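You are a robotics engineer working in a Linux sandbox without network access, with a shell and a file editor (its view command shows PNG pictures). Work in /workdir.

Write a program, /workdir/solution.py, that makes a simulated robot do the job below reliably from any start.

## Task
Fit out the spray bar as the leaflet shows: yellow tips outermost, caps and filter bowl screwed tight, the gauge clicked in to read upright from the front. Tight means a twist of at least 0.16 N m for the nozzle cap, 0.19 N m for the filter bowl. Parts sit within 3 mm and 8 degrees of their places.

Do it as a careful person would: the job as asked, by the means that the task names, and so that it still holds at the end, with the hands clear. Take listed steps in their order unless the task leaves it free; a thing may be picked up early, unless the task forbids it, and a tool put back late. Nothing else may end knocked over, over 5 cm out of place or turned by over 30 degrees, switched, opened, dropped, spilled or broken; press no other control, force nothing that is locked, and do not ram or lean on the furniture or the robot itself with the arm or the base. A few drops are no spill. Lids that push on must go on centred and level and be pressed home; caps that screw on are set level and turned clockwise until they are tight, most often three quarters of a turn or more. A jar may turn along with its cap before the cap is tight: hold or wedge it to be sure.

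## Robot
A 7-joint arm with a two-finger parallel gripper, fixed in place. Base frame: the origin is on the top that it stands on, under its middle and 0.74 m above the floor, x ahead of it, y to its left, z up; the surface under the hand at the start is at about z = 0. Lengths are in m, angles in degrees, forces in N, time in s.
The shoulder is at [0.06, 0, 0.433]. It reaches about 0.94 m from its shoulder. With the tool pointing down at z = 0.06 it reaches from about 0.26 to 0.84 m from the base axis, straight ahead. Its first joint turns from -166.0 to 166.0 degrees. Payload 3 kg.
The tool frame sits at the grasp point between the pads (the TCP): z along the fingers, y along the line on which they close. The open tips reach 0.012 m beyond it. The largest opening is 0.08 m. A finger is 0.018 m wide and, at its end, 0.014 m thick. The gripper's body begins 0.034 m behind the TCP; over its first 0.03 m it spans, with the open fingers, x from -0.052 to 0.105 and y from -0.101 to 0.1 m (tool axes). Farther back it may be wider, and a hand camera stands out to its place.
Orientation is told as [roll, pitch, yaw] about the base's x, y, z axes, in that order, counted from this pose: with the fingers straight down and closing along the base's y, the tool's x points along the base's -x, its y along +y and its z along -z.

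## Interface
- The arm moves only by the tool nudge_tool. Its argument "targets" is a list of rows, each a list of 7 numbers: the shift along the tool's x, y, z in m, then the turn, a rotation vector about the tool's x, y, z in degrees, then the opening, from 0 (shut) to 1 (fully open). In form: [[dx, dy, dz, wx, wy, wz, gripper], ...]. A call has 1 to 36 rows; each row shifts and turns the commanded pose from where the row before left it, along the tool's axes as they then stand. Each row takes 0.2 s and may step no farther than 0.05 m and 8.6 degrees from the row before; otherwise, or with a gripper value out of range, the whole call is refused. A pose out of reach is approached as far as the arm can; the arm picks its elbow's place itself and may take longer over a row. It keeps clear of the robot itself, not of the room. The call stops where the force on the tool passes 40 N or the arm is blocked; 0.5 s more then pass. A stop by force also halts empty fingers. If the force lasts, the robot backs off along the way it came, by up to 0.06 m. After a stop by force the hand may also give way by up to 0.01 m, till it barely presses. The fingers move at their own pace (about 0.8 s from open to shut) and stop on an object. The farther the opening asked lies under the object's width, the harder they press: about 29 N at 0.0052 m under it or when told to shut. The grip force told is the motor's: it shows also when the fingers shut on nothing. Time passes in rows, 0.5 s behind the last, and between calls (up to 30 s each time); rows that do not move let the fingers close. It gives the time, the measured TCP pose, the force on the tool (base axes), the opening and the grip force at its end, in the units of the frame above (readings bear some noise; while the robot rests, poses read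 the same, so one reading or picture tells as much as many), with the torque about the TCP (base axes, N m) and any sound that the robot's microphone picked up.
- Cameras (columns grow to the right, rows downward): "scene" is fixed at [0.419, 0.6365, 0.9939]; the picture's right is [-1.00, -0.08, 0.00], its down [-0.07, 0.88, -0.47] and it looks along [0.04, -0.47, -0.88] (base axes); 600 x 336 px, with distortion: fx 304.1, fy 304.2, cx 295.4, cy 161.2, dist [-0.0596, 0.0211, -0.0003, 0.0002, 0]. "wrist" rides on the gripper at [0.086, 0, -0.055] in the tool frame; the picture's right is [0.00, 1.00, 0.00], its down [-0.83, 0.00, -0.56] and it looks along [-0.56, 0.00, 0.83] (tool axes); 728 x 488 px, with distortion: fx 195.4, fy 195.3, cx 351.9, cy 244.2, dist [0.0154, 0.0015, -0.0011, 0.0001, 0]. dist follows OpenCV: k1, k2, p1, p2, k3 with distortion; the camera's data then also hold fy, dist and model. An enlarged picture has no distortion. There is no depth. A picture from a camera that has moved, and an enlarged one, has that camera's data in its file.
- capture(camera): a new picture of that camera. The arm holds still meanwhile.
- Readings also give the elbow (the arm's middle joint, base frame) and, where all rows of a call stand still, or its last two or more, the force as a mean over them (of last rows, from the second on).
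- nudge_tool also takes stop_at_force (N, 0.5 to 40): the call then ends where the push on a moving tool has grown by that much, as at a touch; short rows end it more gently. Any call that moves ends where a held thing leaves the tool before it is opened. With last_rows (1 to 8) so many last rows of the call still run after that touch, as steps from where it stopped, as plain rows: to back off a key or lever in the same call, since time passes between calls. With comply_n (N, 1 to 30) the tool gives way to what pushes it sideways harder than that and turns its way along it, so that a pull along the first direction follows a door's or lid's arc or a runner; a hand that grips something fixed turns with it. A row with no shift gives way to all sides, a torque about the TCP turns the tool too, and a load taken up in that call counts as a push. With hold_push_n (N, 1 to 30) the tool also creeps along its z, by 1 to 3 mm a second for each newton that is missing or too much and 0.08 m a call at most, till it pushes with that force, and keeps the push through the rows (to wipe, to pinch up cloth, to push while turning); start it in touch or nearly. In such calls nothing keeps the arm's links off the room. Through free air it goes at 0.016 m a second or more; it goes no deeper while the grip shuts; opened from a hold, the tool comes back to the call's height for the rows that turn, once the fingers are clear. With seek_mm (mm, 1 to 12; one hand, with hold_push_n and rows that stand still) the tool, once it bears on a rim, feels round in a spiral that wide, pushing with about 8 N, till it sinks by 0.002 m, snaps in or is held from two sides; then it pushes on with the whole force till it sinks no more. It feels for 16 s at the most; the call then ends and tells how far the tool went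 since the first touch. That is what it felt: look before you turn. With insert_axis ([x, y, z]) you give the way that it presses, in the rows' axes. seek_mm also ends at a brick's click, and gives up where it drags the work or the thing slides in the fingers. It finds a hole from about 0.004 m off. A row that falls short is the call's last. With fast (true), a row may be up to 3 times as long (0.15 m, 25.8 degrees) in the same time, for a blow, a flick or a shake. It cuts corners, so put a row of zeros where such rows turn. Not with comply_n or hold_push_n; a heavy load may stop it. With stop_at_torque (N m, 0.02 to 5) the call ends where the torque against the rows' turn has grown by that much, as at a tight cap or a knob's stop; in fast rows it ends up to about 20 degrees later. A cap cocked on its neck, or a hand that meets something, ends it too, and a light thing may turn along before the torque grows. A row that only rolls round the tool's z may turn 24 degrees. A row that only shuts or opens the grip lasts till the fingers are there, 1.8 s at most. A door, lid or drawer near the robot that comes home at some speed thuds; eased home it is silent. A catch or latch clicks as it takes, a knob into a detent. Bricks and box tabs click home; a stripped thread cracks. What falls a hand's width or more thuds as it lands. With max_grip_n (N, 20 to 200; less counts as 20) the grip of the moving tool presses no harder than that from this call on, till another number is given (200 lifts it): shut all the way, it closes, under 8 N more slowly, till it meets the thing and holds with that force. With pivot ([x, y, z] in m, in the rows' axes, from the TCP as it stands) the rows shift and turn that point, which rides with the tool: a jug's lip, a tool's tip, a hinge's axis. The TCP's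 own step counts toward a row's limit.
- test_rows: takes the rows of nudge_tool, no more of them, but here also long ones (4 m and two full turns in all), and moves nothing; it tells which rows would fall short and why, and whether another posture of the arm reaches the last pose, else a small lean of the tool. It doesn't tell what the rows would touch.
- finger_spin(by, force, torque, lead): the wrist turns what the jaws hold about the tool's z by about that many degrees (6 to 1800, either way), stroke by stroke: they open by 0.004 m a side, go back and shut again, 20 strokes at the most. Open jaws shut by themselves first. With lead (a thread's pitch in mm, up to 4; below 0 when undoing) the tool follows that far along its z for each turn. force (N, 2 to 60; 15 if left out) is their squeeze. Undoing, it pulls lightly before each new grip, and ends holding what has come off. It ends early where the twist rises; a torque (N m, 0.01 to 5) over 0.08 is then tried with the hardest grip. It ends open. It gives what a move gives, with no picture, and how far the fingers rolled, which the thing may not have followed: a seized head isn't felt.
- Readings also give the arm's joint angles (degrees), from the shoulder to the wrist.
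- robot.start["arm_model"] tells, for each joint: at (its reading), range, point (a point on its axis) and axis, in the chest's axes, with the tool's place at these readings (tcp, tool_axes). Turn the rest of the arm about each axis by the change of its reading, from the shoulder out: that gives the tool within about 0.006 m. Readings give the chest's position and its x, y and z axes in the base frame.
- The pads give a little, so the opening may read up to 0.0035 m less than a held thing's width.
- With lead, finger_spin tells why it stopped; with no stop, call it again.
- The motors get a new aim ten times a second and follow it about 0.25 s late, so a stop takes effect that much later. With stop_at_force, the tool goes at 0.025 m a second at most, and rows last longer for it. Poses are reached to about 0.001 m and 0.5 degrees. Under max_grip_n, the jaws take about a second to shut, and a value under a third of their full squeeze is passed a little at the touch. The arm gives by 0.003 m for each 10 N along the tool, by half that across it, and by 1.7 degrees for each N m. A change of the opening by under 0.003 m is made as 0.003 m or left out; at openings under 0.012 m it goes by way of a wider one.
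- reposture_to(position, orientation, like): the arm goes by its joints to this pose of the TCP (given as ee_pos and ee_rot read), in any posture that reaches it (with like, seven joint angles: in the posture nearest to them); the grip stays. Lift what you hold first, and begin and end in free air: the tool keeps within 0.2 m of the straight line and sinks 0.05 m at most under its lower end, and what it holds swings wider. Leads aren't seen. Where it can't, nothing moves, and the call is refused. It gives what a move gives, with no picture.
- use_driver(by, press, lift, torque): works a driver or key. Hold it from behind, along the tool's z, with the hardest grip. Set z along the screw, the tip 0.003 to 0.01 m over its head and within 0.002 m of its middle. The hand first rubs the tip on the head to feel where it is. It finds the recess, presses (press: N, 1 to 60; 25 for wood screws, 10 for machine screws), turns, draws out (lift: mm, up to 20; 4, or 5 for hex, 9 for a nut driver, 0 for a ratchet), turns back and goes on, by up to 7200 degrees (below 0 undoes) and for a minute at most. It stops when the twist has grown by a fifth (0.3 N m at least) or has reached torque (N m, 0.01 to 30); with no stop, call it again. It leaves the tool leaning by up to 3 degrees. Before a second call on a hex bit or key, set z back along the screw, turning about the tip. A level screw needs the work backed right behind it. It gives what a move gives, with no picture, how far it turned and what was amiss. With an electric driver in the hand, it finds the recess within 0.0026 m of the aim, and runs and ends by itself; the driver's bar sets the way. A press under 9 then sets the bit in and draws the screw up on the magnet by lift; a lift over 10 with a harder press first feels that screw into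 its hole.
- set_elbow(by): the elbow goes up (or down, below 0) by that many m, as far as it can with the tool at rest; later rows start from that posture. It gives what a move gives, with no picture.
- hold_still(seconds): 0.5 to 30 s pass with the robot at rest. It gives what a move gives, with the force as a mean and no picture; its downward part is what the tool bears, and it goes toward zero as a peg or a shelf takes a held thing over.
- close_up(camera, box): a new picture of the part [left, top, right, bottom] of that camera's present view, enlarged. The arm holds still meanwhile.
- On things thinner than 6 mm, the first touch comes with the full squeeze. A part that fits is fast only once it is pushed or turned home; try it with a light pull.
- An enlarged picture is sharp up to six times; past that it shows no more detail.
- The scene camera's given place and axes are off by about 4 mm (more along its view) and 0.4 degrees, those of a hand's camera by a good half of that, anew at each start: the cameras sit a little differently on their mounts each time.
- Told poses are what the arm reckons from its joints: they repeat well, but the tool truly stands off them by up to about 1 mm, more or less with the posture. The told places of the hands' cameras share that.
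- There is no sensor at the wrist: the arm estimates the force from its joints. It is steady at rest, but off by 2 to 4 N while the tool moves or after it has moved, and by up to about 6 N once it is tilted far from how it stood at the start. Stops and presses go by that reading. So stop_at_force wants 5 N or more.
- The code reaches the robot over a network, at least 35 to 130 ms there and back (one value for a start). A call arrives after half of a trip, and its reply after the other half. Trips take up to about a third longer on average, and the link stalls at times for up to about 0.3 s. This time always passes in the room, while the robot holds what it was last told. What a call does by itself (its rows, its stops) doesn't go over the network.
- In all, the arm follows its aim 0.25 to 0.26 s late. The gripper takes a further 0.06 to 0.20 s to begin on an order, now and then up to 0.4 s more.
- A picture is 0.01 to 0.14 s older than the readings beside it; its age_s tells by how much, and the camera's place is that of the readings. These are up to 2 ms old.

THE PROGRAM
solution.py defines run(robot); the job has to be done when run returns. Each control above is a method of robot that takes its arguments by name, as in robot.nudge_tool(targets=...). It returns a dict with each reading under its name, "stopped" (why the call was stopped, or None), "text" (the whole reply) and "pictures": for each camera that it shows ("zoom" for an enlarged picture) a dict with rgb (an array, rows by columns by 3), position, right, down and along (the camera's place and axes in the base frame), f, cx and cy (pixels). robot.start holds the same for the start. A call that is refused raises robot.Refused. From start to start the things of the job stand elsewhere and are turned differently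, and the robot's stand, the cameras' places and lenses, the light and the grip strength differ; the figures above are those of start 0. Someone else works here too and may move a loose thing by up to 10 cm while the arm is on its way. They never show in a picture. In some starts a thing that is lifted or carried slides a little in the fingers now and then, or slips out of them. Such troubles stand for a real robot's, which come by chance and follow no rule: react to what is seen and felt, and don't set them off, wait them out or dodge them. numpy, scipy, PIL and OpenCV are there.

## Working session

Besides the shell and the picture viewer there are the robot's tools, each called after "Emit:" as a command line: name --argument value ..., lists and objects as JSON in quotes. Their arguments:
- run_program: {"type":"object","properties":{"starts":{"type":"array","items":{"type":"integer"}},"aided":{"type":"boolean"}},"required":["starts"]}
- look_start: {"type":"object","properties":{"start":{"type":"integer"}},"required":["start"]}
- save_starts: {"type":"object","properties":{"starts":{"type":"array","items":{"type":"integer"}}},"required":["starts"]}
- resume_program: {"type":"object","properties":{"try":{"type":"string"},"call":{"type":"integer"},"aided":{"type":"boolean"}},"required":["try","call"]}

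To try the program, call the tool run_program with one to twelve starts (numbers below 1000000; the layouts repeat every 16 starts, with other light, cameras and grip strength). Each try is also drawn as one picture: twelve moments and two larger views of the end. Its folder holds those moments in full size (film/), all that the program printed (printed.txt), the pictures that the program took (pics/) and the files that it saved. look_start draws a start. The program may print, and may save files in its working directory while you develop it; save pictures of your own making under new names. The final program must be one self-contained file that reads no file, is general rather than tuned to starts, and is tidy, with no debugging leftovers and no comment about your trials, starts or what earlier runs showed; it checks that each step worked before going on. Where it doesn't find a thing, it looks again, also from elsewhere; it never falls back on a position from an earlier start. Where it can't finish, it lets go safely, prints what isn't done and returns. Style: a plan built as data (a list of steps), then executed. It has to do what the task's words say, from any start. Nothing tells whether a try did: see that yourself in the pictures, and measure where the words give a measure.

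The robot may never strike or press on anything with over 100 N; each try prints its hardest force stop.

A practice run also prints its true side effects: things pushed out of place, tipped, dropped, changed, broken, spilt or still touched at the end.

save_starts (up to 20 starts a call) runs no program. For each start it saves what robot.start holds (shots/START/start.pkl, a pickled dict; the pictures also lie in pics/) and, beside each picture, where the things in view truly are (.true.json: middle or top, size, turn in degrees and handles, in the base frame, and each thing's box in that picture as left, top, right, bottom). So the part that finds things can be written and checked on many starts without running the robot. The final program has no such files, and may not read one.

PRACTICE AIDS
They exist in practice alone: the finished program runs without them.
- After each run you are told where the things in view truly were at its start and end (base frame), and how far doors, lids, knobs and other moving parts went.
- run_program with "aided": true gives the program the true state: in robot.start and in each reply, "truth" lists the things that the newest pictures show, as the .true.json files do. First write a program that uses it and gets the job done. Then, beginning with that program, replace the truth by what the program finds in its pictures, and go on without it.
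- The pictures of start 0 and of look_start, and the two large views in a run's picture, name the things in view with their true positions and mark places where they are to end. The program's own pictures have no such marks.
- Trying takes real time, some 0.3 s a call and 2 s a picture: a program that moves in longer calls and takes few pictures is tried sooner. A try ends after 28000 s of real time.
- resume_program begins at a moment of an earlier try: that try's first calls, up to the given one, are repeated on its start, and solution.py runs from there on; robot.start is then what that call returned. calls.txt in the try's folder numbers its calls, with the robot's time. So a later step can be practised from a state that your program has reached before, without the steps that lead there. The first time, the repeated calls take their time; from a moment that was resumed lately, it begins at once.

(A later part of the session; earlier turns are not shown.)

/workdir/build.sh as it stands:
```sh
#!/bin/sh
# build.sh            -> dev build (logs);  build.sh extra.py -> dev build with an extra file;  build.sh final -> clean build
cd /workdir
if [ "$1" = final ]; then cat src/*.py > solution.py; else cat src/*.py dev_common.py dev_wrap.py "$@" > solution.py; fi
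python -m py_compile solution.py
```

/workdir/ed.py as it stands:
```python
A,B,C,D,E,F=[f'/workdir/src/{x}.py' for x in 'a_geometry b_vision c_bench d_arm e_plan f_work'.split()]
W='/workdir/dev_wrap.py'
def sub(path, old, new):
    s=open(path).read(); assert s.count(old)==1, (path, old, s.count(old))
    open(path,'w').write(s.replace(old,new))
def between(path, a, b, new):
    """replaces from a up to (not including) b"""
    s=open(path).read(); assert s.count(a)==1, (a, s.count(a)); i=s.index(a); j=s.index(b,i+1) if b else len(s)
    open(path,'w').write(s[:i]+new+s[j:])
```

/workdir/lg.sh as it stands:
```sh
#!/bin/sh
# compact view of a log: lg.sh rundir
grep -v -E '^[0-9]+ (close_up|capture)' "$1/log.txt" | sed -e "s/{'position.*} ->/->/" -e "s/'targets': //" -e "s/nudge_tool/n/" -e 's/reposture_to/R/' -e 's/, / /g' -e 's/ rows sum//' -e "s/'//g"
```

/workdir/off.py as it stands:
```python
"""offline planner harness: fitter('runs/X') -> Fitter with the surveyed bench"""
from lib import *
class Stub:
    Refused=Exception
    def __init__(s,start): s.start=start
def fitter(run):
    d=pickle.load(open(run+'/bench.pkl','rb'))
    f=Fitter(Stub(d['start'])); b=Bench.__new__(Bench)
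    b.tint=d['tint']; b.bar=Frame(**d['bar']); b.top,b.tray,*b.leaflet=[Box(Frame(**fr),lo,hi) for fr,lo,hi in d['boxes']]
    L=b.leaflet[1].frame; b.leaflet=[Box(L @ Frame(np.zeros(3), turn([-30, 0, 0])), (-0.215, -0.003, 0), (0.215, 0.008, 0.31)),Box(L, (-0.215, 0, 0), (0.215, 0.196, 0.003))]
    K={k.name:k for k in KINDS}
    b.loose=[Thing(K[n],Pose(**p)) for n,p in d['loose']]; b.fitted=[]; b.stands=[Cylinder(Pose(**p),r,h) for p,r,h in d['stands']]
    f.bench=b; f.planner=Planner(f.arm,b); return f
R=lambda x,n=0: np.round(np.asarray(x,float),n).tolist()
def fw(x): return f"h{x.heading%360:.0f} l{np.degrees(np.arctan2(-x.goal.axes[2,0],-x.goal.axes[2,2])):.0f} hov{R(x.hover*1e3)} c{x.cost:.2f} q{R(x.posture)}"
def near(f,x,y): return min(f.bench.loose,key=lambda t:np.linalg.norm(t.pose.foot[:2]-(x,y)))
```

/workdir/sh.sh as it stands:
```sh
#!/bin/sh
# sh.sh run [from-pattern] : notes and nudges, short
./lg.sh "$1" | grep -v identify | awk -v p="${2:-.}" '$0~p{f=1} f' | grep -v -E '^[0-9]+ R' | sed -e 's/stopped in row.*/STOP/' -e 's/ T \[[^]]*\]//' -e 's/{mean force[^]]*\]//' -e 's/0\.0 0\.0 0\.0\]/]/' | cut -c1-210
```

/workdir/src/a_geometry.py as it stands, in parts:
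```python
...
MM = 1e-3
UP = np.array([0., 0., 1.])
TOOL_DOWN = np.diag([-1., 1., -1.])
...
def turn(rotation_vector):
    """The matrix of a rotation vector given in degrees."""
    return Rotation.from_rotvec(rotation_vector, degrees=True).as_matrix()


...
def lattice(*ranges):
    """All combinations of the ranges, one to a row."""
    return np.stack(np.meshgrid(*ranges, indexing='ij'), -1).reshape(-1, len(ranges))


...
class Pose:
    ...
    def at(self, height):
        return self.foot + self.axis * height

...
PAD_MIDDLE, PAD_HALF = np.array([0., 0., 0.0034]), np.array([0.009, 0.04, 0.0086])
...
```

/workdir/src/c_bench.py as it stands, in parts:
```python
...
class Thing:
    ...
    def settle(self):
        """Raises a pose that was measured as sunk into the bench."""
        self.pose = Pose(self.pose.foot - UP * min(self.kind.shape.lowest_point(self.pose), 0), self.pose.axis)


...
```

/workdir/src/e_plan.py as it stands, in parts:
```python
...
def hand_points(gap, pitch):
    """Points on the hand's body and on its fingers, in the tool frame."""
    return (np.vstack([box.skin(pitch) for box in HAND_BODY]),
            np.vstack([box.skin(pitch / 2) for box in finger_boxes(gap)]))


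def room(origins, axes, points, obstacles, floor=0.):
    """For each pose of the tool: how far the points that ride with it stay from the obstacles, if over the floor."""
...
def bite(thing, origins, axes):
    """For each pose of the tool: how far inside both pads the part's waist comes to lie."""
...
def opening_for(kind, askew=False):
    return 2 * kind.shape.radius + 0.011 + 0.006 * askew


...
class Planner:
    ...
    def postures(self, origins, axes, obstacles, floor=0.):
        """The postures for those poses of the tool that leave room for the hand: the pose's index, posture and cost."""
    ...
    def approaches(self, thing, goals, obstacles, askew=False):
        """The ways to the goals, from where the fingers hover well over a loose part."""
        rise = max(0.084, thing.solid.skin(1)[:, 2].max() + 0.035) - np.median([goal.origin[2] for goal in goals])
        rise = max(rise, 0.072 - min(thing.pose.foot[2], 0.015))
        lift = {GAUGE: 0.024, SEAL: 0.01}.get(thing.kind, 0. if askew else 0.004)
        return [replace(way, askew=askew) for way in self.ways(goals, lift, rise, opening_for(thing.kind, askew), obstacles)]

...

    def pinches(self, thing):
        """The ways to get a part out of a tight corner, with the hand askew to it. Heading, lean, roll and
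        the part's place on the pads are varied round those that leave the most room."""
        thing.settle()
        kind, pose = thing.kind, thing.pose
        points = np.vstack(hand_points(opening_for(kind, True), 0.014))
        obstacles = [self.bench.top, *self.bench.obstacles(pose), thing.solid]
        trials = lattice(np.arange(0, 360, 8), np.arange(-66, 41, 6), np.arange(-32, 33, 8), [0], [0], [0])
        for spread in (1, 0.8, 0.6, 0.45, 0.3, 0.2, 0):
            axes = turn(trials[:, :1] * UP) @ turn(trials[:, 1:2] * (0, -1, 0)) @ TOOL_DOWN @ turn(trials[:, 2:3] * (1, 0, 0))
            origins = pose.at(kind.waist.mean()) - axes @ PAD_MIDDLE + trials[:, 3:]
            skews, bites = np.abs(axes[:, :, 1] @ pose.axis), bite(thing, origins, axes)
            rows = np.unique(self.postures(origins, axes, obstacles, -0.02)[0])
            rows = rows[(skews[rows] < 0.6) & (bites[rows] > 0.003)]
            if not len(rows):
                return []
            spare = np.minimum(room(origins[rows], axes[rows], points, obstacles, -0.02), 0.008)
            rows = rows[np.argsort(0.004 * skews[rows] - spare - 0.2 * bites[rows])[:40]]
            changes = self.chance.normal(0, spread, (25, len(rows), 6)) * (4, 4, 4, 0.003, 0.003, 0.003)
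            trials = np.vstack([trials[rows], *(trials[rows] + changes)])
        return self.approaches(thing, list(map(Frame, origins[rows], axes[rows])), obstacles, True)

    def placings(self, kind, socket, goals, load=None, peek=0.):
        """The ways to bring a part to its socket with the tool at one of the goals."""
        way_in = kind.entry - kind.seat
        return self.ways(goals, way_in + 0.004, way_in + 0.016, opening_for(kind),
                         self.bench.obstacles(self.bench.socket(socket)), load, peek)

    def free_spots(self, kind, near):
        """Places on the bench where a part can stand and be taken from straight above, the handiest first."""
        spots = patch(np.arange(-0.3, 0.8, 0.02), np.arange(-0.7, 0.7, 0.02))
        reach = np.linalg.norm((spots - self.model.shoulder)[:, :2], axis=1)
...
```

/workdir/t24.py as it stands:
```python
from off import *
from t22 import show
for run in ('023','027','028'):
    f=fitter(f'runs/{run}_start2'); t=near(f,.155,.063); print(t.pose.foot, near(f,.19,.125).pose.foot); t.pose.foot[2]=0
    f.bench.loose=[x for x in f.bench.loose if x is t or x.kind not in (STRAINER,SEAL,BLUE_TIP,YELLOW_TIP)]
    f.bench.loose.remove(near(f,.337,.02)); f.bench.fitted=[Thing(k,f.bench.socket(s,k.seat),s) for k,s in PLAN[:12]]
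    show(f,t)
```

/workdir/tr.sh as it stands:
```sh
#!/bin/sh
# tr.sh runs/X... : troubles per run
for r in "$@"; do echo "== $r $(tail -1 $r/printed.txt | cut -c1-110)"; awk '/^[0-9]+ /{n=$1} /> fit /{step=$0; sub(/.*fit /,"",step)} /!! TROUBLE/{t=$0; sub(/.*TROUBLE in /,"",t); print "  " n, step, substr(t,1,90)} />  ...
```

View /workdir/runs/029_start2/pics/000_scene.png

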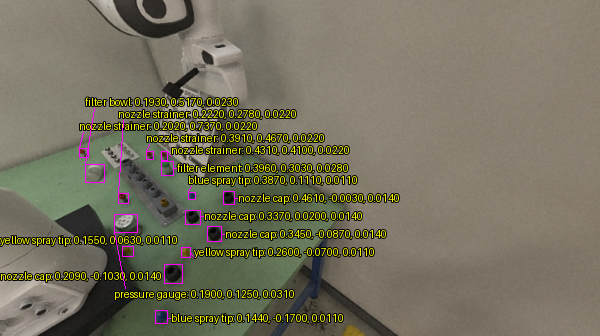

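```bash
cd /workdir && python - <<'EOF'
from ed import *
between(E,'    def pinches(self, thing):','    def placings(','''    def pinches(self, thing):
        """The ways to get a part out of a tight corner, with the hand askew to it. Heading, lean, roll and
        the part's place on the pads are varied round those that leave the most room and hold it best."""
        thing.settle()
        kind, pose, ways = thing.kind, thing.pose, []
        obstacles = self.bench.obstacles(pose)
        trials = lattice(np.arange(0, 360, 8), np.arange(-66, 41, 6), np.arange(-32, 33, 8), [0], [0], [0])
        for spread in (1, 0.8, 0.6, 0.45, 0.3, 0.2, 0.15, 0):
            axes = turn(trials[:, :1] * UP) @ turn(trials[:, 1:2] * (0, -1, 0)) @ TOOL_DOWN @ turn(trials[:, 2:3] * (1, 0, 0))
            origins = pose.at(kind.waist.mean()) - axes @ PAD_MIDDLE + trials[:, 3:]
            skews, bites = np.abs(axes[:, :, 1] @ pose.axis), bite(thing, origins, axes)
            rows = np.flatnonzero((skews < 0.6) & (bites > 0.003))
            indices, _, costs = self.postures(origins[rows], axes[rows], obstacles, -0.02)
            strain = np.full(len(trials), np.inf)
            np.minimum.at(strain, rows[indices], costs)
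            rows = np.flatnonzero(np.isfinite(strain))
            if not len(rows):
                return []
            points = np.vstack(hand_points(opening_for(kind, True), 0.005 + 0.012 * spread))
            spare = np.minimum(room(origins[rows], axes[rows], points, [self.bench.top, thing.solid, *obstacles], -0.02), 0.008)
            flaws = (0.004 * skews[rows] - spare - 0.4 * np.minimum(bites[rows], 0.006)) / MM + 0.3 * strain[rows]
            best = np.argsort(flaws)[:40]
            rows, flaws, spare = rows[best], flaws[best], spare[best]
            if spread < 0.5:
                ways += [replace(way, askew=True, cost=way.cost + flaws[way.index]) for way in
                         self.approaches(thing, list(map(Frame, origins[rows], axes[rows])), obstacles, True) if spare[way.index] > 0.001]
            changes = self.chance.normal(0, spread, (25, len(rows), 6)) * (4, 4, 4, 0.003, 0.003, 0.003)
            trials = np.vstack([trials[rows], *(trials[rows] + changes)])
        return ways

''')
sub(E,'''        return [replace(way, askew=askew) for way in self.ways(goals, lift, rise, opening_for(thing.kind, askew), obstacles)]''','''        return self.ways(goals, lift, rise, opening_for(thing.kind, askew), obstacles)''')
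EOF
timeout 550 python t22.py; timeout 300 python t24.py
```

```text
grasps 0 0.2
pinches 43 19.5
     [(1.8, 'cyl[747.0, -488.0, 0.0]', 1, [1.0, 19.0, 10.0]), (2.7, 'top', 0, [-21.0, -101.0, -34.0]), (2.8, 'leaflet', 3, [-52.0, 16.0, -45.0]), (15.9, 'box[102.0, 53.0, 5.0]', 0, [-27.0, -103.0, -55.0]), (18.6, 'box[80.0, 40.0, 18.0]', 0, [-32.0, -104.0, -75.0])]
   h178 l-13 hov[-19.0, 46.0, 72.0] c5.25 q[-14.0, 68.0, -25.0, 76.0, -10.0, 14.0, -191.0] roll 32.0 spare [2.0] bite [3.8] [-0.2, 0.3, 6.0]
   h178 l-14 hov[-19.0, 42.0, 72.0] c5.53 q[-17.0, 68.0, -22.0, 74.0, -9.0, 15.0, -195.0] roll 30.0 spare [2.7] bite [3.2] [-3.5, -0.2, 7.1]
   h181 l-14 hov[-21.0, 43.0, 72.0] c5.54 q[-17.0, 67.0, -21.0, 76.0, -10.0, 13.0, -196.0] roll 31.0 spare [2.7] bite [4.1] [-2.9, -0.1, 6.0]
grasps 0 0.1
pinches 101 23.0
     [(2.5, 'stand', 0, [27.0, -103.0, -63.0]), (3.0, 'cyl[155.0, 63.0, 0.0]', 0, [-9.0, -19.0, 12.0]), (3.0, 'top', 0, [-52.0, -16.0, -45.0]), (3.2, 'cyl[190.0, 126.0, 7.0]', 0, [2.0, 69.0, -34.0]), (4.4, 'cyl[300.0, 101.0, 0.0]', 0, [-32.0, 96.0, -98.0])]
   h335 l-56 hov[93.0, -59.0, 72.0] c-1.71 q[-33.0, 31.0, 17.0, 152.0, 8.0, 54.0, -4.0] roll 11.0 spare [3.0] bite [4.0] [-7.4, -4.8, 10.8]
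   h336 l-55 hov[91.0, -56.0, 72.0] c-1.69 q[-33.0, 30.0, 17.0, 152.0, 8.0, 53.0, -4.0] roll 11.0 spare [3.0] bite [3.5] [-6.8, -4.9, 11.4]
   h336 l-55 hov[91.0, -56.0, 72.0] c-1.68 q[-32.0, 30.0, 16.0, 153.0, 8.0, 53.0, -4.0] roll 11.0 spare [3.7] bite [3.5] [-7.0, -3.7, 11.4]
grasps 174 1.2
   h320 l-30 hov[0.0, 0.0, 72.0] c0.26 q[-40.0, 26.0, 31.0, 157.0, 4.0, 26.0, 27.0]
   h320 l-40 hov[0.0, 0.0, 72.0] c0.27 q[-20.0, 26.0, 13.0, 150.0, 23.0, 41.0, 11.0]
[ 0.15461107  0.06319923 -0.00242874] [0.19025597 0.1256787  0.00681567]
grasps 0 0.1
pinches 137 22.5
     [(3.4, 'cyl[60.0, 0.0, 100.0]', 0, [98.0, -15.0, -47.0]), (3.6, 'cyl[155.0, 63.0, 0.0]', 0, [-9.0, -19.0, 12.0]), (3.6, 'top', 0, [-52.0, -16.0, -45.0]), (3.8, 'cyl[190.0, 126.0, 7.0]', 0, [-2.0, 69.0, -34.0]), (4.1, 'stand', 0, [27.0, -103.0, -63.0])]
   h336 l-57 hov[96.0, -61.0, 72.0] c-2.01 q[-34.0, 31.0, 17.0, 151.0, 8.0, 55.0, -5.0] roll 13.0 spare [3.4] bite [3.4] [-9.5, -4.5, 11.3]
   h336 l-56 hov[95.0, -59.0, 72.0] c-1.92 q[-33.0, 31.0, 16.0, 151.0, 8.0, 55.0, -5.0] roll 12.0 spare [3.8] bite [3.0] [-8.9, -3.8, 11.8]
   h336 l-56 hov[95.0, -60.0, 72.0] c-1.92 q[-33.0, 31.0, 16.0, 151.0, 8.0, 55.0, -5.0] roll 12.0 spare [3.4] bite [3.1] [-8.6, -3.6, 11.7]
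[ 0.1548362   0.06251065 -0.00270334] [0.19055524 0.12529742 0.00700675]
grasps 0 0.1
pinches 109 23.3
     [(2.5, 'stand', 0, [27.0, -103.0, -63.0]), (2.8, 'cyl[191.0, 125.0, 7.0]', 0, [2.0, 69.0, -34.0]), (2.9, 'top', 0, [-9.0, -34.0, 12.0]), (3.1, 'cyl[155.0, 63.0, 0.0]', 0, [-9.0, -19.0, 12.0]), (4.8, 'cyl[60.0, 0.0, 100.0]', 0, [98.0, -15.0, -47.0])]
   h336 l-55 hov[89.0, -56.0, 72.0] c-1.66 q[-33.0, 30.0, 17.0, 153.0, 8.0, 52.0, -4.0] roll 11.0 spare [3.1] bite [3.6] [-6.5, -4.7, 11.4]
   h335 l-55 hov[90.0, -58.0, 72.0] c-1.64 q[-34.0, 30.0, 17.0, 153.0, 8.0, 52.0, -4.0] roll 12.0 spare [3.0] bite [4.1] [-7.1, -4.8, 10.8]
   h335 l-55 hov[90.0, -57.0, 72.0] c-1.58 q[-33.0, 30.0, 17.0, 153.0, 8.0, 52.0, -4.0] roll 11.0 spare [2.9] bite [3.7] [-6.5, -4.9, 11.2]
[ 0.15469422  0.06275516 -0.00272297] [0.190482   0.12540185 0.00678993]
grasps 0 0.1
pinches 109 23.7
     [(3.1, 'top', 0, [-52.0, -16.0, -45.0]), (3.2, 'cyl[190.0, 125.0, 7.0]', 0, [-2.0, 73.0, -34.0]), (3.6, 'stand', 0, [27.0, -103.0, -63.0]), (4.0, 'cyl[155.0, 63.0, 0.0]', 0, [-9.0, -19.0, 12.0]), (5.0, 'cyl[60.0, 0.0, 100.0]', 0, [98.0, -15.0, -47.0])]
   h336 l-57 hov[95.0, -59.0, 72.0] c-1.58 q[-33.0, 31.0, 16.0, 151.0, 8.0, 55.0, -4.0] roll 12.0 spare [3.1] bite [3.2] [-8.2, -4.0, 11.6]
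   h335 l-56 hov[94.0, -59.0, 72.0] c-1.49 q[-33.0, 31.0, 16.0, 152.0, 8.0, 54.0, -4.0] roll 11.0 spare [3.2] bite [3.4] [-8.1, -3.2, 11.5]
   h336 l-56 hov[94.0, -59.0, 72.0] c-1.40 q[-33.0, 31.0, 16.0, 152.0, 8.0, 54.0, -4.0] roll 12.0 spare [3.2] bite [3.8] [-8.4, -3.8, 11.1]
```

```bash
cd /workdir && ./build.sh
```

```text
(no output)
```

Emit:
run_program --starts '[2,3,4,5,6,7]' --aided true

```text
start 2: the program ran to its end; ended at 1544 s after 897 calls; force stops 1, the hardest at 40 N; side effects: none; picture: runs/030_start2/film.png
truly, at the start (base frame, m): nozzle strainer middle [0.431, 0.41, 0.022], turned 102.0 degrees; yellow spray tip middle [0.155, 0.063, 0.011], turned -98.0 degrees; nozzle strainer middle [0.391, 0.467, 0.022], turned -6.0 degrees; blue spray tip middle [0.144, -0.17, 0.011], turned -87.0 degrees; nozzle strainer middle [0.202, 0.737, 0.022], turned 171.0 degrees; blue spray tip middle [0.387, 0.111, 0.011], turned -71.0 degrees; nozzle strainer middle [0.222, 0.278, 0.022], turned 155.0 degrees; yellow spray tip middle [0.26, -0.07, 0.011], turned -80.0 degrees; filter element middle [0.396, 0.303, 0.028], turned -81.0 degrees; nozzle cap middle [0.461, -0.003, 0.014], turned -86.0 degrees; nozzle cap middle [0.209, -0.103, 0.014], turned -92.0 degrees; nozzle cap middle [0.337, 0.02, 0.014], turned -60.0 degrees; nozzle cap middle [0.345, -0.087, 0.014], turned -72.0 degrees; filter bowl middle [0.193, 0.517, 0.023], turned -121.0 degrees; pressure gauge middle [0.19, 0.125, 0.031], turned -90.0 degrees
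truly, at the end (base frame, m): nozzle strainer middle [0.3, 0.298, 0.072], turned 142.0 degrees; nozzle seal middle [0.3, 0.167, 0.084], turned -132.0 degrees; yellow spray tip middle [0.155, 0.063, 0.011], turned -98.0 degrees; nozzle strainer middle [0.3, 0.233, 0.072], turned -6.0 degrees; nozzle seal middle [0.3, 0.233, 0.084], turned -120.0 degrees; blue spray tip middle [0.3, 0.233, 0.097], turned -26.0 degrees; nozzle strainer middle [0.299, 0.168, 0.072], turned 121.0 degrees; nozzle seal middle [0.3, 0.298, 0.084], turned -110.0 degrees; blue spray tip middle [0.3, 0.298, 0.097], turned -42.0 degrees; yellow spray tip middle [0.3, 0.364, 0.097], turned -20.0 degrees; filter element middle [0.396, 0.303, 0.028], turned -81.0 degrees; nozzle cap middle [0.461, -0.003, 0.014], turned -86.0 degrees; nozzle cap middle [0.209, -0.103, 0.014], turned -92.0 degrees; nozzle cap middle [0.3, 0.363, 0.079], turned -61.0 degrees; nozzle cap middle [0.345, -0.087, 0.014], turned -72.0 degrees; filter bowl middle [0.193, 0.517, 0.023], turned -121.0 degrees
Stopped because the fingers missed the yellow tip. Not done: yellow tip on port 4, cap on port 2, cap on port 3, cap on port 4, filter element on neck, filter bowl on neck, gauge on coupler

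start 3: the program ran to its end; ended at 1486 s after 820 calls; force stops 0; side effects: none; picture: runs/030_start3/film.png
truly, at the start (base frame, m): nozzle strainer middle [0.817, -0.384, 0.022], turned 32.0 degrees; yellow spray tip middle [0.125, -0.167, 0.011], turned -180.0 degrees; nozzle strainer middle [0.701, -0.162, 0.022], turned -108.0 degrees; nozzle seal middle [0.742, -0.284, 0.017], turned 180.0 degrees; blue spray tip middle [-0.06, -0.257, 0.011], turned -176.0 degrees; nozzle strainer middle [0.446, -0.413, 0.022], turned 14.0 degrees; nozzle seal middle [0.697, -0.284, 0.017], turned 180.0 degrees; blue spray tip middle [0.166, -0.206, 0.011], turned -158.0 degrees; nozzle strainer middle [0.552, -0.395, 0.022], turned -100.0 degrees; nozzle seal middle [0.652, -0.284, 0.017], turned 180.0 degrees; yellow spray tip middle [0.023, -0.238, 0.011], turned -178.0 degrees; filter element middle [0.875, -0.185, 0.028], turned -18.0 degrees; nozzle cap middle [0.075, -0.215, 0.014], turned -164.0 degrees; nozzle cap middle [-0.001, -0.325, 0.014], turned 168.0 degrees; nozzle cap middle [0.124, -0.389, 0.014], turned -10.0 degrees; nozzle cap middle [0.064, -0.318, 0.014], turned -15.0 degrees
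truly, at the end (base frame, m): yellow spray tip middle [0.268, -0.3, 0.097], turned 169.0 degrees; blue spray tip middle [0.398, -0.301, 0.097], turned -106.0 degrees; blue spray tip middle [0.334, -0.3, 0.097], turned -99.0 degrees; yellow spray tip middle [0.463, -0.3, 0.097], turned -109.0 degrees; filter element middle [0.537, -0.3, 0.072], turned -88.0 degrees; nozzle cap middle [0.398, -0.3, 0.079], turned -13.0 degrees; nozzle cap middle [0.268, -0.3, 0.079], turned 56.0 degrees; nozzle cap middle [0.463, -0.3, 0.079], turned -69.0 degrees; nozzle cap middle [0.333, -0.3, 0.079], turned -45.0 degrees; filter bowl middle [0.537, -0.3, 0.082], turned 19.0 degrees; pressure gauge middle [0.2, -0.3, 0.072], turned 180.0 degrees; leaflet middle [0.396, -0.575, 0.133], turned 179.0 degrees

start 4: the program ran to its end; ended at 508 s after 325 calls; force stops 0; side effects: sb strainer2 is still touched; picture: runs/030_start4/film.png
truly, at the start (base frame, m): nozzle strainer middle [0.384, 0.24, 0.022], turned -65.0 degrees; yellow spray tip middle [0.399, -0.219, 0.011], turned -125.0 degrees; nozzle strainer middle [0.381, 0.414, 0.022], turned 19.0 degrees; nozzle seal middle [0.284, 0.442, 0.017], turned -90.0 degrees; blue spray tip middle [0.332, -0.25, 0.011], turned -81.0 degrees; nozzle strainer middle [0.332, 0.234, 0.026], turned -70.0 degrees; nozzle seal middle [0.284, 0.397, 0.017], turned -90.0 degrees; nozzle strainer middle [0.187, 0.052, 0.022], turned 114.0 degrees; nozzle seal middle [0.284, 0.353, 0.017], turned -90.0 degrees; yellow spray tip middle [0.259, -0.298, 0.011], turned -93.0 degrees; filter element middle [0.111, 0.379, 0.028], turned -6.0 degrees; nozzle cap middle [0.328, -0.168, 0.014], turned -96.0 degrees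; nozzle cap middle [0.401, -0.135, 0.014], turned -94.0 degrees; nozzle cap middle [0.345, -0.301, 0.014], turned -4.0 degrees; filter bowl middle [0.204, 0.14, 0.023], turned 0.0 degrees; leaflet middle [0.52, 0.122, 0.133], turned -90.0 degrees
truly, at the end (base frame, m): yellow spray tip middle [0.3, 0.163, 0.097], turned -81.0 degrees; nozzle strainer middle [0.3, 0.097, 0.072], turned 17.0 degrees; nozzle strainer middle [0.3, 0.042, 0.112], turned 21.0 degrees; nozzle strainer middle [0.187, 0.052, 0.022], turned 114.0 degrees; filter element middle [0.111, 0.379, 0.028], turned -6.0 degrees; nozzle cap middle [0.3, 0.163, 0.079], turned -78.0 degrees; nozzle cap middle [0.374, -0.067, 0.014], turned -93.0 degrees; filter bowl middle [0.204, 0.14, 0.023], turned 0.0 degrees; pressure gauge middle [0.19, -0.075, 0.031], turned -90.0 degrees; leaflet middle [0.52, 0.122, 0.133], turned -90.0 degrees
Stopped because the arm has no free route. Not done: strainer on port 3, strainer on port 4, seal on port 2, seal on port 3, seal on port 4, blue tip on port 2, blue tip on port 3, yellow tip on port 4, cap on port 2, cap on port 3, cap on port 4, filter element on neck, filter bowl on neck, gauge on coupler

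start 5: the program ran to its end; ended at 1606 s after 818 calls; force stops 0; side effects: none; picture: runs/030_start5/film.png
truly, at the start (base frame, m): nozzle strainer middle [0.468, 0.178, 0.022], turned 28.0 degrees; nozzle seal middle [0.687, 0.285, 0.017], turned -135.0 degrees; yellow spray tip middle [0.169, -0.242, 0.011], turned 84.0 degrees; nozzle strainer middle [0.766, 0.133, 0.022], turned -17.0 degrees; nozzle seal middle [0.655, 0.253, 0.017], turned -135.0 degrees; blue spray tip middle [0.229, -0.336, 0.011], turned 62.0 degrees; nozzle strainer middle [0.637, 0.081, 0.022], turned -52.0 degrees; nozzle seal middle [0.623, 0.222, 0.017], turned -135.0 degrees; blue spray tip middle [0.384, -0.179, 0.011], turned -23.0 degrees; nozzle strainer middle [0.478, -0.075, 0.022], turned 14.0 degrees; nozzle seal middle [0.591, 0.19, 0.017], turned -135.0 degrees; yellow spray tip middle [0.17, -0.133, 0.011], turned -97.0 degrees; filter element middle [0.538, 0.232, 0.028], turned -57.0 degrees; nozzle cap middle [0.133, -0.187, 0.014], turned -137.0 degrees; nozzle cap middle [0.238, -0.238, 0.014], turned -134.0 degrees; nozzle cap middle [0.302, -0.276, 0.014], turned -140.0 degrees
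truly, at the end (base frame, m): yellow spray tip middle [0.468, 0.044, 0.097], turned 142.0 degrees; blue spray tip middle [0.376, -0.048, 0.097], turned 108.0 degrees; blue spray tip middle [0.422, -0.001, 0.097], turned -54.0 degrees; yellow spray tip middle [0.331, -0.094, 0.097], turned -78.0 degrees; filter element middle [0.521, 0.097, 0.072], turned -77.0 degrees; nozzle cap middle [0.331, -0.093, 0.079], turned -20.0 degrees; nozzle cap middle [0.423, -0.001, 0.079], turned -177.0 degrees; nozzle cap middle [0.469, 0.045, 0.079], turned 174.0 degrees; nozzle cap middle [0.377, -0.047, 0.079], turned 110.0 degrees; filter bowl middle [0.521, 0.097, 0.082], turned 72.0 degrees; pressure gauge middle [0.283, -0.141, 0.072], turned -136.0 degrees; leaflet middle [0.549, -0.245, 0.133], turned -132.0 degrees

start 6: the program ran to its end; ended at 1566 s after 854 calls; force stops 0; side effects: none; picture: runs/030_start6/film.png
truly, at the start (base frame, m): nozzle strainer middle [0.547, 0.234, 0.022], turned 130.0 degrees; nozzle seal middle [0.687, 0.285, 0.017], turned -135.0 degrees; yellow spray tip middle [0.195, -0.272, 0.011], turned -142.0 degrees; nozzle strainer middle [0.643, 0.073, 0.022], turned -176.0 degrees; nozzle seal middle [0.655, 0.253, 0.017], turned -135.0 degrees; blue spray tip middle [0.195, -0.345, 0.011], turned -145.0 degrees; nozzle strainer middle [0.761, 0.134, 0.022], turned -120.0 degrees; nozzle seal middle [0.623, 0.222, 0.017], turned -135.0 degrees; blue spray tip middle [0.222, -0.235, 0.011], turned 138.0 degrees; nozzle strainer middle [0.46, 0.295, 0.022], turned -17.0 degrees; nozzle seal middle [0.591, 0.19, 0.017], turned -135.0 degrees; yellow spray tip middle [0.08, -0.258, 0.011], turned 71.0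 degrees; filter element middle [0.788, 0.342, 0.028], turned 129.0 degrees; nozzle cap middle [0.167, -0.136, 0.014], turned -112.0 degrees; nozzle cap middle [0.1, -0.197, 0.014], turned -157.0 degrees; nozzle cap middle [0.307, -0.229, 0.014], turned -134.0 degrees
truly, at the end (base frame, m): yellow spray tip middle [0.469, 0.045, 0.097], turned -54.0 degrees; blue spray tip middle [0.376, -0.048, 0.097], turned -56.0 degrees; blue spray tip middle [0.423, -0.002, 0.097], turned -162.0 degrees; yellow spray tip middle [0.331, -0.094, 0.097], turned 138.0 degrees; filter element middle [0.522, 0.097, 0.072], turned 119.0 degrees; nozzle cap middle [0.377, -0.047, 0.079], turned -174.0 degrees; nozzle cap middle [0.331, -0.093, 0.079], turned 125.0 degrees; nozzle cap middle [0.469, 0.045, 0.079], turned 173.0 degrees; nozzle cap middle [0.423, -0.001, 0.079], turned 121.0 degrees; filter bowl middle [0.521, 0.097, 0.082], turned -156.0 degrees; pressure gauge middle [0.283, -0.141, 0.072], turned -136.0 degrees; leaflet middle [0.596, -0.189, 0.133], turned -134.0 degrees

start 7: the program ran to its end; ended at 1762 s after 965 calls; force stops 0; side effects: none; picture: runs/030_start7/film.png
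truly, at the start (base frame, m): nozzle strainer middle [0.282, 0.757, 0.022], turned 68.0 degrees; nozzle seal middle [0.284, 0.687, 0.017], turned -90.0 degrees; yellow spray tip middle [0.171, 0.033, 0.011], turned -118.0 degrees; nozzle strainer middle [0.224, 0.543, 0.022], turned -135.0 degrees; nozzle seal middle [0.284, 0.642, 0.017], turned -90.0 degrees; blue spray tip middle [0.192, -0.175, 0.011], turned -81.0 degrees; nozzle strainer middle [0.092, 0.506, 0.022], turned 153.0 degrees; nozzle seal middle [0.284, 0.597, 0.017], turned -90.0 degrees; blue spray tip middle [0.282, 0.05, 0.011], turned -71.0 degrees; nozzle strainer middle [0.198, 0.251, 0.022], turned -19.0 degrees; nozzle seal middle [0.284, 0.552, 0.017], turned -90.0 degrees; yellow spray tip middle [0.28, 0.0, 0.011], turned -76.0 degrees; filter element middle [0.396, 0.284, 0.028], turned 153.0 degrees; nozzle cap middle [0.336, 0.036, 0.014], turned -115.0 degrees; nozzle cap middle [0.315, -0.055, 0.014], turned -88.0 degrees; nozzle cap middle [0.46, 0.05, 0.014], turned -89.0 degrees
truly, at the end (base frame, m): yellow spray tip middle [0.3, 0.168, 0.097], turned -54.0 degrees; blue spray tip middle [0.301, 0.298, 0.097], turned 48.0 degrees; blue spray tip middle [0.301, 0.233, 0.097], turned 116.0 degrees; yellow spray tip middle [0.301, 0.363, 0.097], turned -77.0 degrees; filter element middle [0.301, 0.437, 0.072], turned -177.0 degrees; nozzle cap middle [0.3, 0.363, 0.079], turned -123.0 degrees; nozzle cap middle [0.3, 0.298, 0.079], turned -157.0 degrees; nozzle cap middle [0.3, 0.168, 0.079], turned 140.0 degrees; nozzle cap middle [0.3, 0.233, 0.079], turned -65.0 degrees; filter bowl middle [0.3, 0.437, 0.082], turned -127.0 degrees; pressure gauge middle [0.3, 0.1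, 0.072], turned -90.0 degrees; leaflet middle [0.539, 0.297, 0.133], turned -90.0 degrees
```

```bash
cd /workdir; ./tr.sh runs/030_start*
```

```text
== runs/030_start2 Stopped because the fingers missed the yellow tip. Not done: yellow tip on port 4, cap on port 2, cap on port 
  516 (yellow tip port 4) take the fingers missed the yellow tip
     x16
== runs/030_start3 
  672 (filter bowl neck) set_down
  687 (filter bowl neck) take the arm has no free route
  699 (filter bowl neck) take the filter bowl is no longer where it was
     x2
  737 (filter bowl neck) set_down
== runs/030_start4 Stopped because the arm has no free route. Not done: strainer on port 3, strainer on port 4, seal on port 2, s
  201 (cap port 1) take the cap is no longer where it was
  292 REFUSED reposture_to {'position': [0.336, 0.067, 0.127], 'orientation': [-3.494, 4.306, 89.407], 'like': [18.546, 20.212, 15.412, 157.161, 104.187, -1
     x2
  307 (strainer port 3) put the strainer does not go into place
  308 (strainer port 3) put the arm has no free route
     x2
  310 (strainer port 3) set_down
  310 (strainer port 3) lower the arm has no free route
  311 (strainer port 3) set_down
  311 (strainer port 3) lower the arm has no free route
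  312 (strainer port 3) set_down
  312 (strainer port 3) lower the arm has no free route
  313 (strainer port 3) set_down
  313 (strainer port 3) lower the arm has no free route
  314 (strainer port 3) set_down
  314 (strainer port 3) lower the arm has no free route
  315 (strainer port 3) set_down
  315 (strainer port 3) lower the arm has no free route
  316 (strainer port 3) set_down
  316 (strainer port 3) lower the arm has no free route
  317 (strainer port 3) set_down
  317 (strainer port 3) lower the arm has no free route
  318 (strainer port 3) set_down
  318 (strainer port 3) lower the arm has no free route
  319 (strainer port 3) set_down
  319 (strainer port 3) lower the arm has no free route
  320 (strainer port 3) set_down
  320 (strainer port 3) lower the arm has no free route
  321 (strainer port 3) set_down
  321 (strainer port 3) lower the arm has no free route
  322 (strainer port 3) set_down
  322 (strainer port 3) lower the arm has no free route
  323 (strainer port 3) set_down
  323 (strainer port 3) lower the arm has no free route
== runs/030_start5 
  468 (blue tip port 2) put the blue tip does not go into place
     x3
  490 (blue tip port 2) set_down
  797 REFUSED reposture_to {'position': [0.378, -0.236, 0.204], 'orientation': [-9.032, 16.229, 25.266], 'like': [-47.421, 4.361, 12.8, 153.451, -42.818, 29
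  797 REFUSED reposture_to {'position': [0.434, -0.123, 0.181], 'orientation': [-1.981, -13.168, 30.366], 'like': [-47.911, 9.731, 34.5, 158.925, 45.891, 3.
     x2
== runs/030_start6 
  569 (cap port 3) set_down
  635 (cap port 4) set_down
     x2
  767 (filter bowl neck) set_down
  835 REFUSED reposture_to {'position': [0.379, -0.236, 0.204], 'orientation': [-9.031, 16.198, 25.325], 'like': [-47.43, 4.509, 12.806, 153.298, -42.837, 2
  835 REFUSED reposture_to {'position': [0.436, -0.126, 0.182], 'orientation': [-2.359, -13.307, 30.617], 'like': [-47.715, 9.604, 34.203, 158.699, 46.231, 
== runs/030_start7 
  200 (cap port 1) take the cap is no longer where it was
  497 (blue tip port 3) put the blue tip does not go into place
     x3
  524 (blue tip port 3) set_down
  584 (yellow tip port 4) take the fingers missed the yellow tip
     x2
  633 (yellow tip port 4) set_down
  819 (filter bowl neck) take the arm has no free route
  843 (filter bowl neck) set_down
     x2
```

```bash
cd /workdir && ./sh.sh runs/030_start2 'fit .yellow tip port 4' | head -60
```

```text
  # > fit (yellow tip port 4)
  # > search (yellow tip)
  # choose (yellow tip port 4) -> (yellow tipP[154.9 62.7 0.0] Way(ASKEW at [158.9 61.3 25.0] h335 l-57 hov[96.0 -60.0 72.0] c-1.81 q[-33.0 31.0 16.0 151.0 8.0 55.0 -5.0])) 29.6s
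  # > take (yellow tipP[154.9 62.7 0.0] Way(ASKEW at [158.9 61.3 25.0] h335 l-57 hov[96.0 -60.0 72.0] c-1.81 q[-33.0 31.0 16.0 151.0 8.0 55.0 -5.0]))
502 n {1 [0.0 0.0 0.0 ] g 38.0} -> 680.5 [0.3162 0.2472 0.1302] [0.0 30.1 40.0] F [0.1 -1.2 0.5] gap 0.0384 0.1    stops so far: 1 the hardest at 40 N} 
  # notice 0 0 1 0 3 1 1 1
  # locate SyellowP[154.9 62.7 0.0]->(P[154.5 62.8 -0.3] 1) TRUE tip d[0.5 0.2 0.3] tilt 0 yaw -98.0
509 n {1 [0.3 -0.1 0.4 ] g 38.0} -> 687.5 [0.2551 0.0012 0.0962] [20.9 55.1 -7.2] F [0.9 0.2 0.2] gap 0.0384 0.0   {stops so far: 1 the hardest at 40 N} 
510 n {14 [0.0 -0.0 134.4 ] g 38.0 stop_at_force: 10} -> 692.0 [0.1825 0.0468 0.0427] [20.9 55.1 -7.1] F [0.0 -0.4 -0.9] gap 0.0384 0.1   {out of reach approached as far as the arm can: "row 11 (row 11: the arm
511 n {9 [0.2 -0.4 33.2 -0.1 -0.1 -0.1] g 38.0 stop_at_force: 10} -> 693.0 [0.182 0.0467 0.0427] [20.9 55.1 -7.2] F [0.5 0.1 -1.1] gap 0.0384 0.0   {out of reach approached as far as the arm can: "row 2 (row 2:
  # locate SyellowP[154.5 62.8 -0.3]->(P[154.3 63.2 -1.3] 1) TRUE tip d[0.7 -0.2 1.3] tilt 0 yaw -98.0
514 n {1 [0.0 0.0 0.0 ] g 0.0} -> 695.5 [0.182 0.0467 0.0426] [20.9 55.1 -7.1] F [0.7 0.0 -1.1] gap 0.0 26.0    stops so far: 1 the hardest at 40 N} 
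515 n {1 [0.0 0.0 0.0 ] g 38.0} -> 696.7 [0.182 0.0467 0.0426] [20.9 55.1 -7.1] F [0.7 0.1 -1.1] gap 0.0381 0.1    stops so far: 1 the hardest at 40 N} 
516 n {6 [0.2 -0.0 -101.3 ] g 38.0} -> 698.5 [0.2541 0.0009 0.0968] [20.9 55.0 -7.2] F [1.1 -1.9 -0.9] gap 0.0381 0.1   {stops so far: 1 the hardest at 40 N} 
  # !! TROUBLE in take the fingers missed the yellow tip
  # > recover ()
517 hold_still {seconds: 2.0} -> 701.0 [0.2543 0.001 0.0969] [20.9 55.1 -7.1] F [1.4 -2.1 -0.7] gap 0.0381 0.1    stops so far: 1 the hardest at 40 N} 
  # > look_at ([0.254 0.001 0.097] 0.22)
519 n {1 [0.0 0.0 0.0 ] g 80.0} -> 703.9 [0.4199 0.0021 0.22] [0.1 15.0 0.3] F [-0.2 -1.0 -0.4] gap 0.08 0.0    stops so far: 1 the hardest at 40 N} 
  # notice 0 0 0 0 3 1 1 1
  # > search (yellow tip)
  # > look_at ([0.282 0.034 0.0] 0.24)
523 n {1 [0.0 0.0 0.0 ] g 80.0} -> 707.0 [0.4153 0.0548 0.2399] [0.1 14.9 8.8] F [0.4 -0.8 -0.5] gap 0.08 0.0    stops so far: 1 the hardest at 40 N} 
  # notice 0 0 1 0 3 1 1 1
  # choose (yellow tip port 4) -> (yellow tipP[154.5 63.1 0.0] Way(ASKEW at [158.9 63.3 25.0] h336 l-57 hov[96.0 -62.0 72.0] c-1.57 q[-34.0 31.0 17.0 151.0 8.0 55.0 -5.0])) 28.3s
  # > take (yellow tipP[154.5 63.1 0.0] Way(ASKEW at [158.9 63.3 25.0] h336 l-57 hov[96.0 -62.0 72.0] c-1.57 q[-34.0 31.0 17.0 151.0 8.0 55.0 -5.0]))
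528 n {1 [0.0 0.0 0.0 ] g 38.0} -> 738.9 [0.4153 0.0548 0.2399] [0.1 14.9 8.8] F [0.5 -0.7 -0.5] gap 0.0386 0.0    stops so far: 1 the hardest at 40 N} 
  # notice 0 0 1 0 3 1 1 1
  # locate SyellowP[154.5 63.1 0.0]->(P[154.4 63.0 -0.3] 1) TRUE tip d[0.6 -0.0 0.3] tilt 0 yaw -98.0
534 n {1 [0.1 -0.1 0.0 ] g 38.0} -> 744.1 [0.2548 0.0019 0.0969] [22.6 54.2 -5.7] F [1.3 -2.3 -0.9] gap 0.0386 0.1   {stops so far: 1 the hardest at 40 N} 
535 n {14 [-0.0 -0.0 134.5 ] g 38.0 stop_at_force: 10} -> 748.6 [0.1829 0.0485 0.0432] [22.5 54.3 -5.7] F [1.8 -0.8 1.2] gap 0.0386 0.1   {out of reach approached as far as the arm can: "row 11 (row 11: the arm
536 n {9 [-0.0 -0.7 33.6 -0.1 0.2 0.0] g 38.0 stop_at_force: 10} -> 749.4 [0.1831 0.048 0.0431] [22.5 54.2 -5.7] F [1.8 -0.5 0.9] gap 0.0386 0.1   {out of reach approached as far as the arm can: "row 1 (row 1: 
  # locate SyellowP[154.4 63.0 -0.3]->(P[154.3 63.5 -1.3] 1) TRUE tip d[0.7 -0.5 1.3] tilt 0 yaw -98.0
539 n {1 [0.0 0.0 0.0 ] g 0.0} -> 751.8 [0.183 0.0477 0.043] [23.2 54.6 -5.2] F [1.8 -0.2 0.4] gap 0.0 25.7    stops so far: 1 the hardest at 40 N} 
540 n {1 [0.0 0.0 0.0 ] g 38.0} -> 752.9 [0.183 0.0477 0.043] [23.2 54.6 -5.2] F [1.7 -0.1 0.3] gap 0.0381 0.1    stops so far: 1 the hardest at 40 N} 
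541 n {6 [-0.6 -0.2 -100.7 ] g 38.0} -> 754.7 [0.2546 0.0017 0.097] [23.1 54.6 -5.2] F [1.3 -0.6 -0.9] gap 0.0381 0.1   {stops so far: 1 the hardest at 40 N} 
  # !! TROUBLE in take the fingers missed the yellow tip
  # > recover ()
542 hold_still {seconds: 2.0} -> 757.2 [0.2545 0.0019 0.0968] [23.2 54.6 -5.2] F [1.4 -0.7 -0.8] gap 0.0381 0.0    stops so far: 1 the hardest at 40 N} 
  # > look_at ([0.254 0.002 0.097] 0.22)
544 n {1 [0.0 0.0 0.0 ] g 80.0} -> 760.2 [0.4197 0.0029 0.2196] [0.0 14.9 0.4] F [1.2 -0.6 -0.5] gap 0.08 0.2    stops so far: 1 the hardest at 40 N} 
  # notice 0 0 0 0 3 1 1 1
  # > search (yellow tip)
  # > look_at ([0.282 0.034 0.0] 0.24)
548 n {1 [0.0 0.0 0.0 ] g 80.0} -> 763.2 [0.4163 0.0541 0.2397] [0.0 14.9 8.9] F [2.0 -0.9 0.3] gap 0.08 0.1    stops so far: 1 the hardest at 40 N} 
  # notice 0 0 1 0 3 1 1 1
  # choose (yellow tip port 4) -> (yellow tipP[154.5 63.3 0.0] Way(ASKEW at [159.1 62.1 25.1] h335 l-57 hov[96.0 -62.0 72.0] c-1.71 q[-34.0 31.0 17.0 151.0 8.0 55.0 -5.0])) 29.1s
  # > take (yellow tipP[154.5 63.3 0.0] Way(ASKEW at [159.1 62.1 25.1] h335 l-57 hov[96.0 -62.0 72.0] c-1.71 q[-34.0 31.0 17.0 151.0 8.0 55.0 -5.0]))
553 n {1 [0.0 0.0 0.0 ] g 38.0} -> 796.0 [0.4163 0.0542 0.2395] [0.0 14.9 8.9] F [1.0 -0.6 0.6] gap 0.0378 0.1    stops so far: 1 the hardest at 40 N} 
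  # notice 0 0 1 0 3 1 1 1
  # locate SyellowP[154.5 63.3 0.0]->(P[154.3 63.0 -0.2] 1) TRUE tip d[0.7 -0.0 0.2] tilt 0 yaw -98.0
559 n {1 [0.1 -0.3 0.0 ] g 38.0} -> 801.4 [0.2545 0.0007 0.0972] [21.9 54.8 -6.5] F [0.7 -0.6 0.3] gap 0.0378 0.1   {stops so far: 1 the hardest at 40 N} 
560 n {14 [-0.0 0.0 134.6 ] g 38.0 stop_at_force: 10} -> 805.9 [0.183 0.0467 0.0436] [21.9 54.9 -6.4] F [0.9 -0.5 0.2] gap 0.0378 0.1   {out of reach approached as far as the arm can: "row 11 (row 11: the arm w
561 n {9 [-0.4 -0.4 33.9 -0.1 -0.1 0.2] g 38.0 stop_at_force: 10} -> 806.9 [0.1825 0.0473 0.0426] [21.9 54.9 -6.5] F [0.6 -1.4 -0.3] gap 0.0378 0.0   {out of reach approached as far as the arm can: "row 2 (row 
  # locate SyellowP[154.3 63.0 -0.2]->(P[154.4 63.4 -1.3] 1) TRUE tip d[0.6 -0.4 1.3] tilt 0 yaw -98.0
564 n {1 [0.0 0.0 0.0 ] g 0.0} -> 809.2 [0.1825 0.0473 0.0426] [21.9 54.9 -6.5] F [0.5 -1.3 -0.3] gap 0.0 28.7    stops so far: 1 the hardest at 40 N} 
565 n {1 [0.0 0.0 0.0 ] g 38.0} -> 810.4 [0.1825 0.0473 0.0425] [21.9 54.9 -6.4] F [0.7 -1.3 -0.3] gap 0.0381 0.1    stops so far: 1 the hardest at 40 N} 
566 n {6 [0.2 -0.1 -101.8 ] g 38.0} -> 812.3 [0.255 0.0006 0.0972] [21.9 54.8 -6.5] F [0.0 -1.2 0.2] gap 0.0381 0.0   {stops so far: 1 the hardest at 40 N} 
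  # !! TROUBLE in take the fingers missed the yellow tip
  # > recover ()
```

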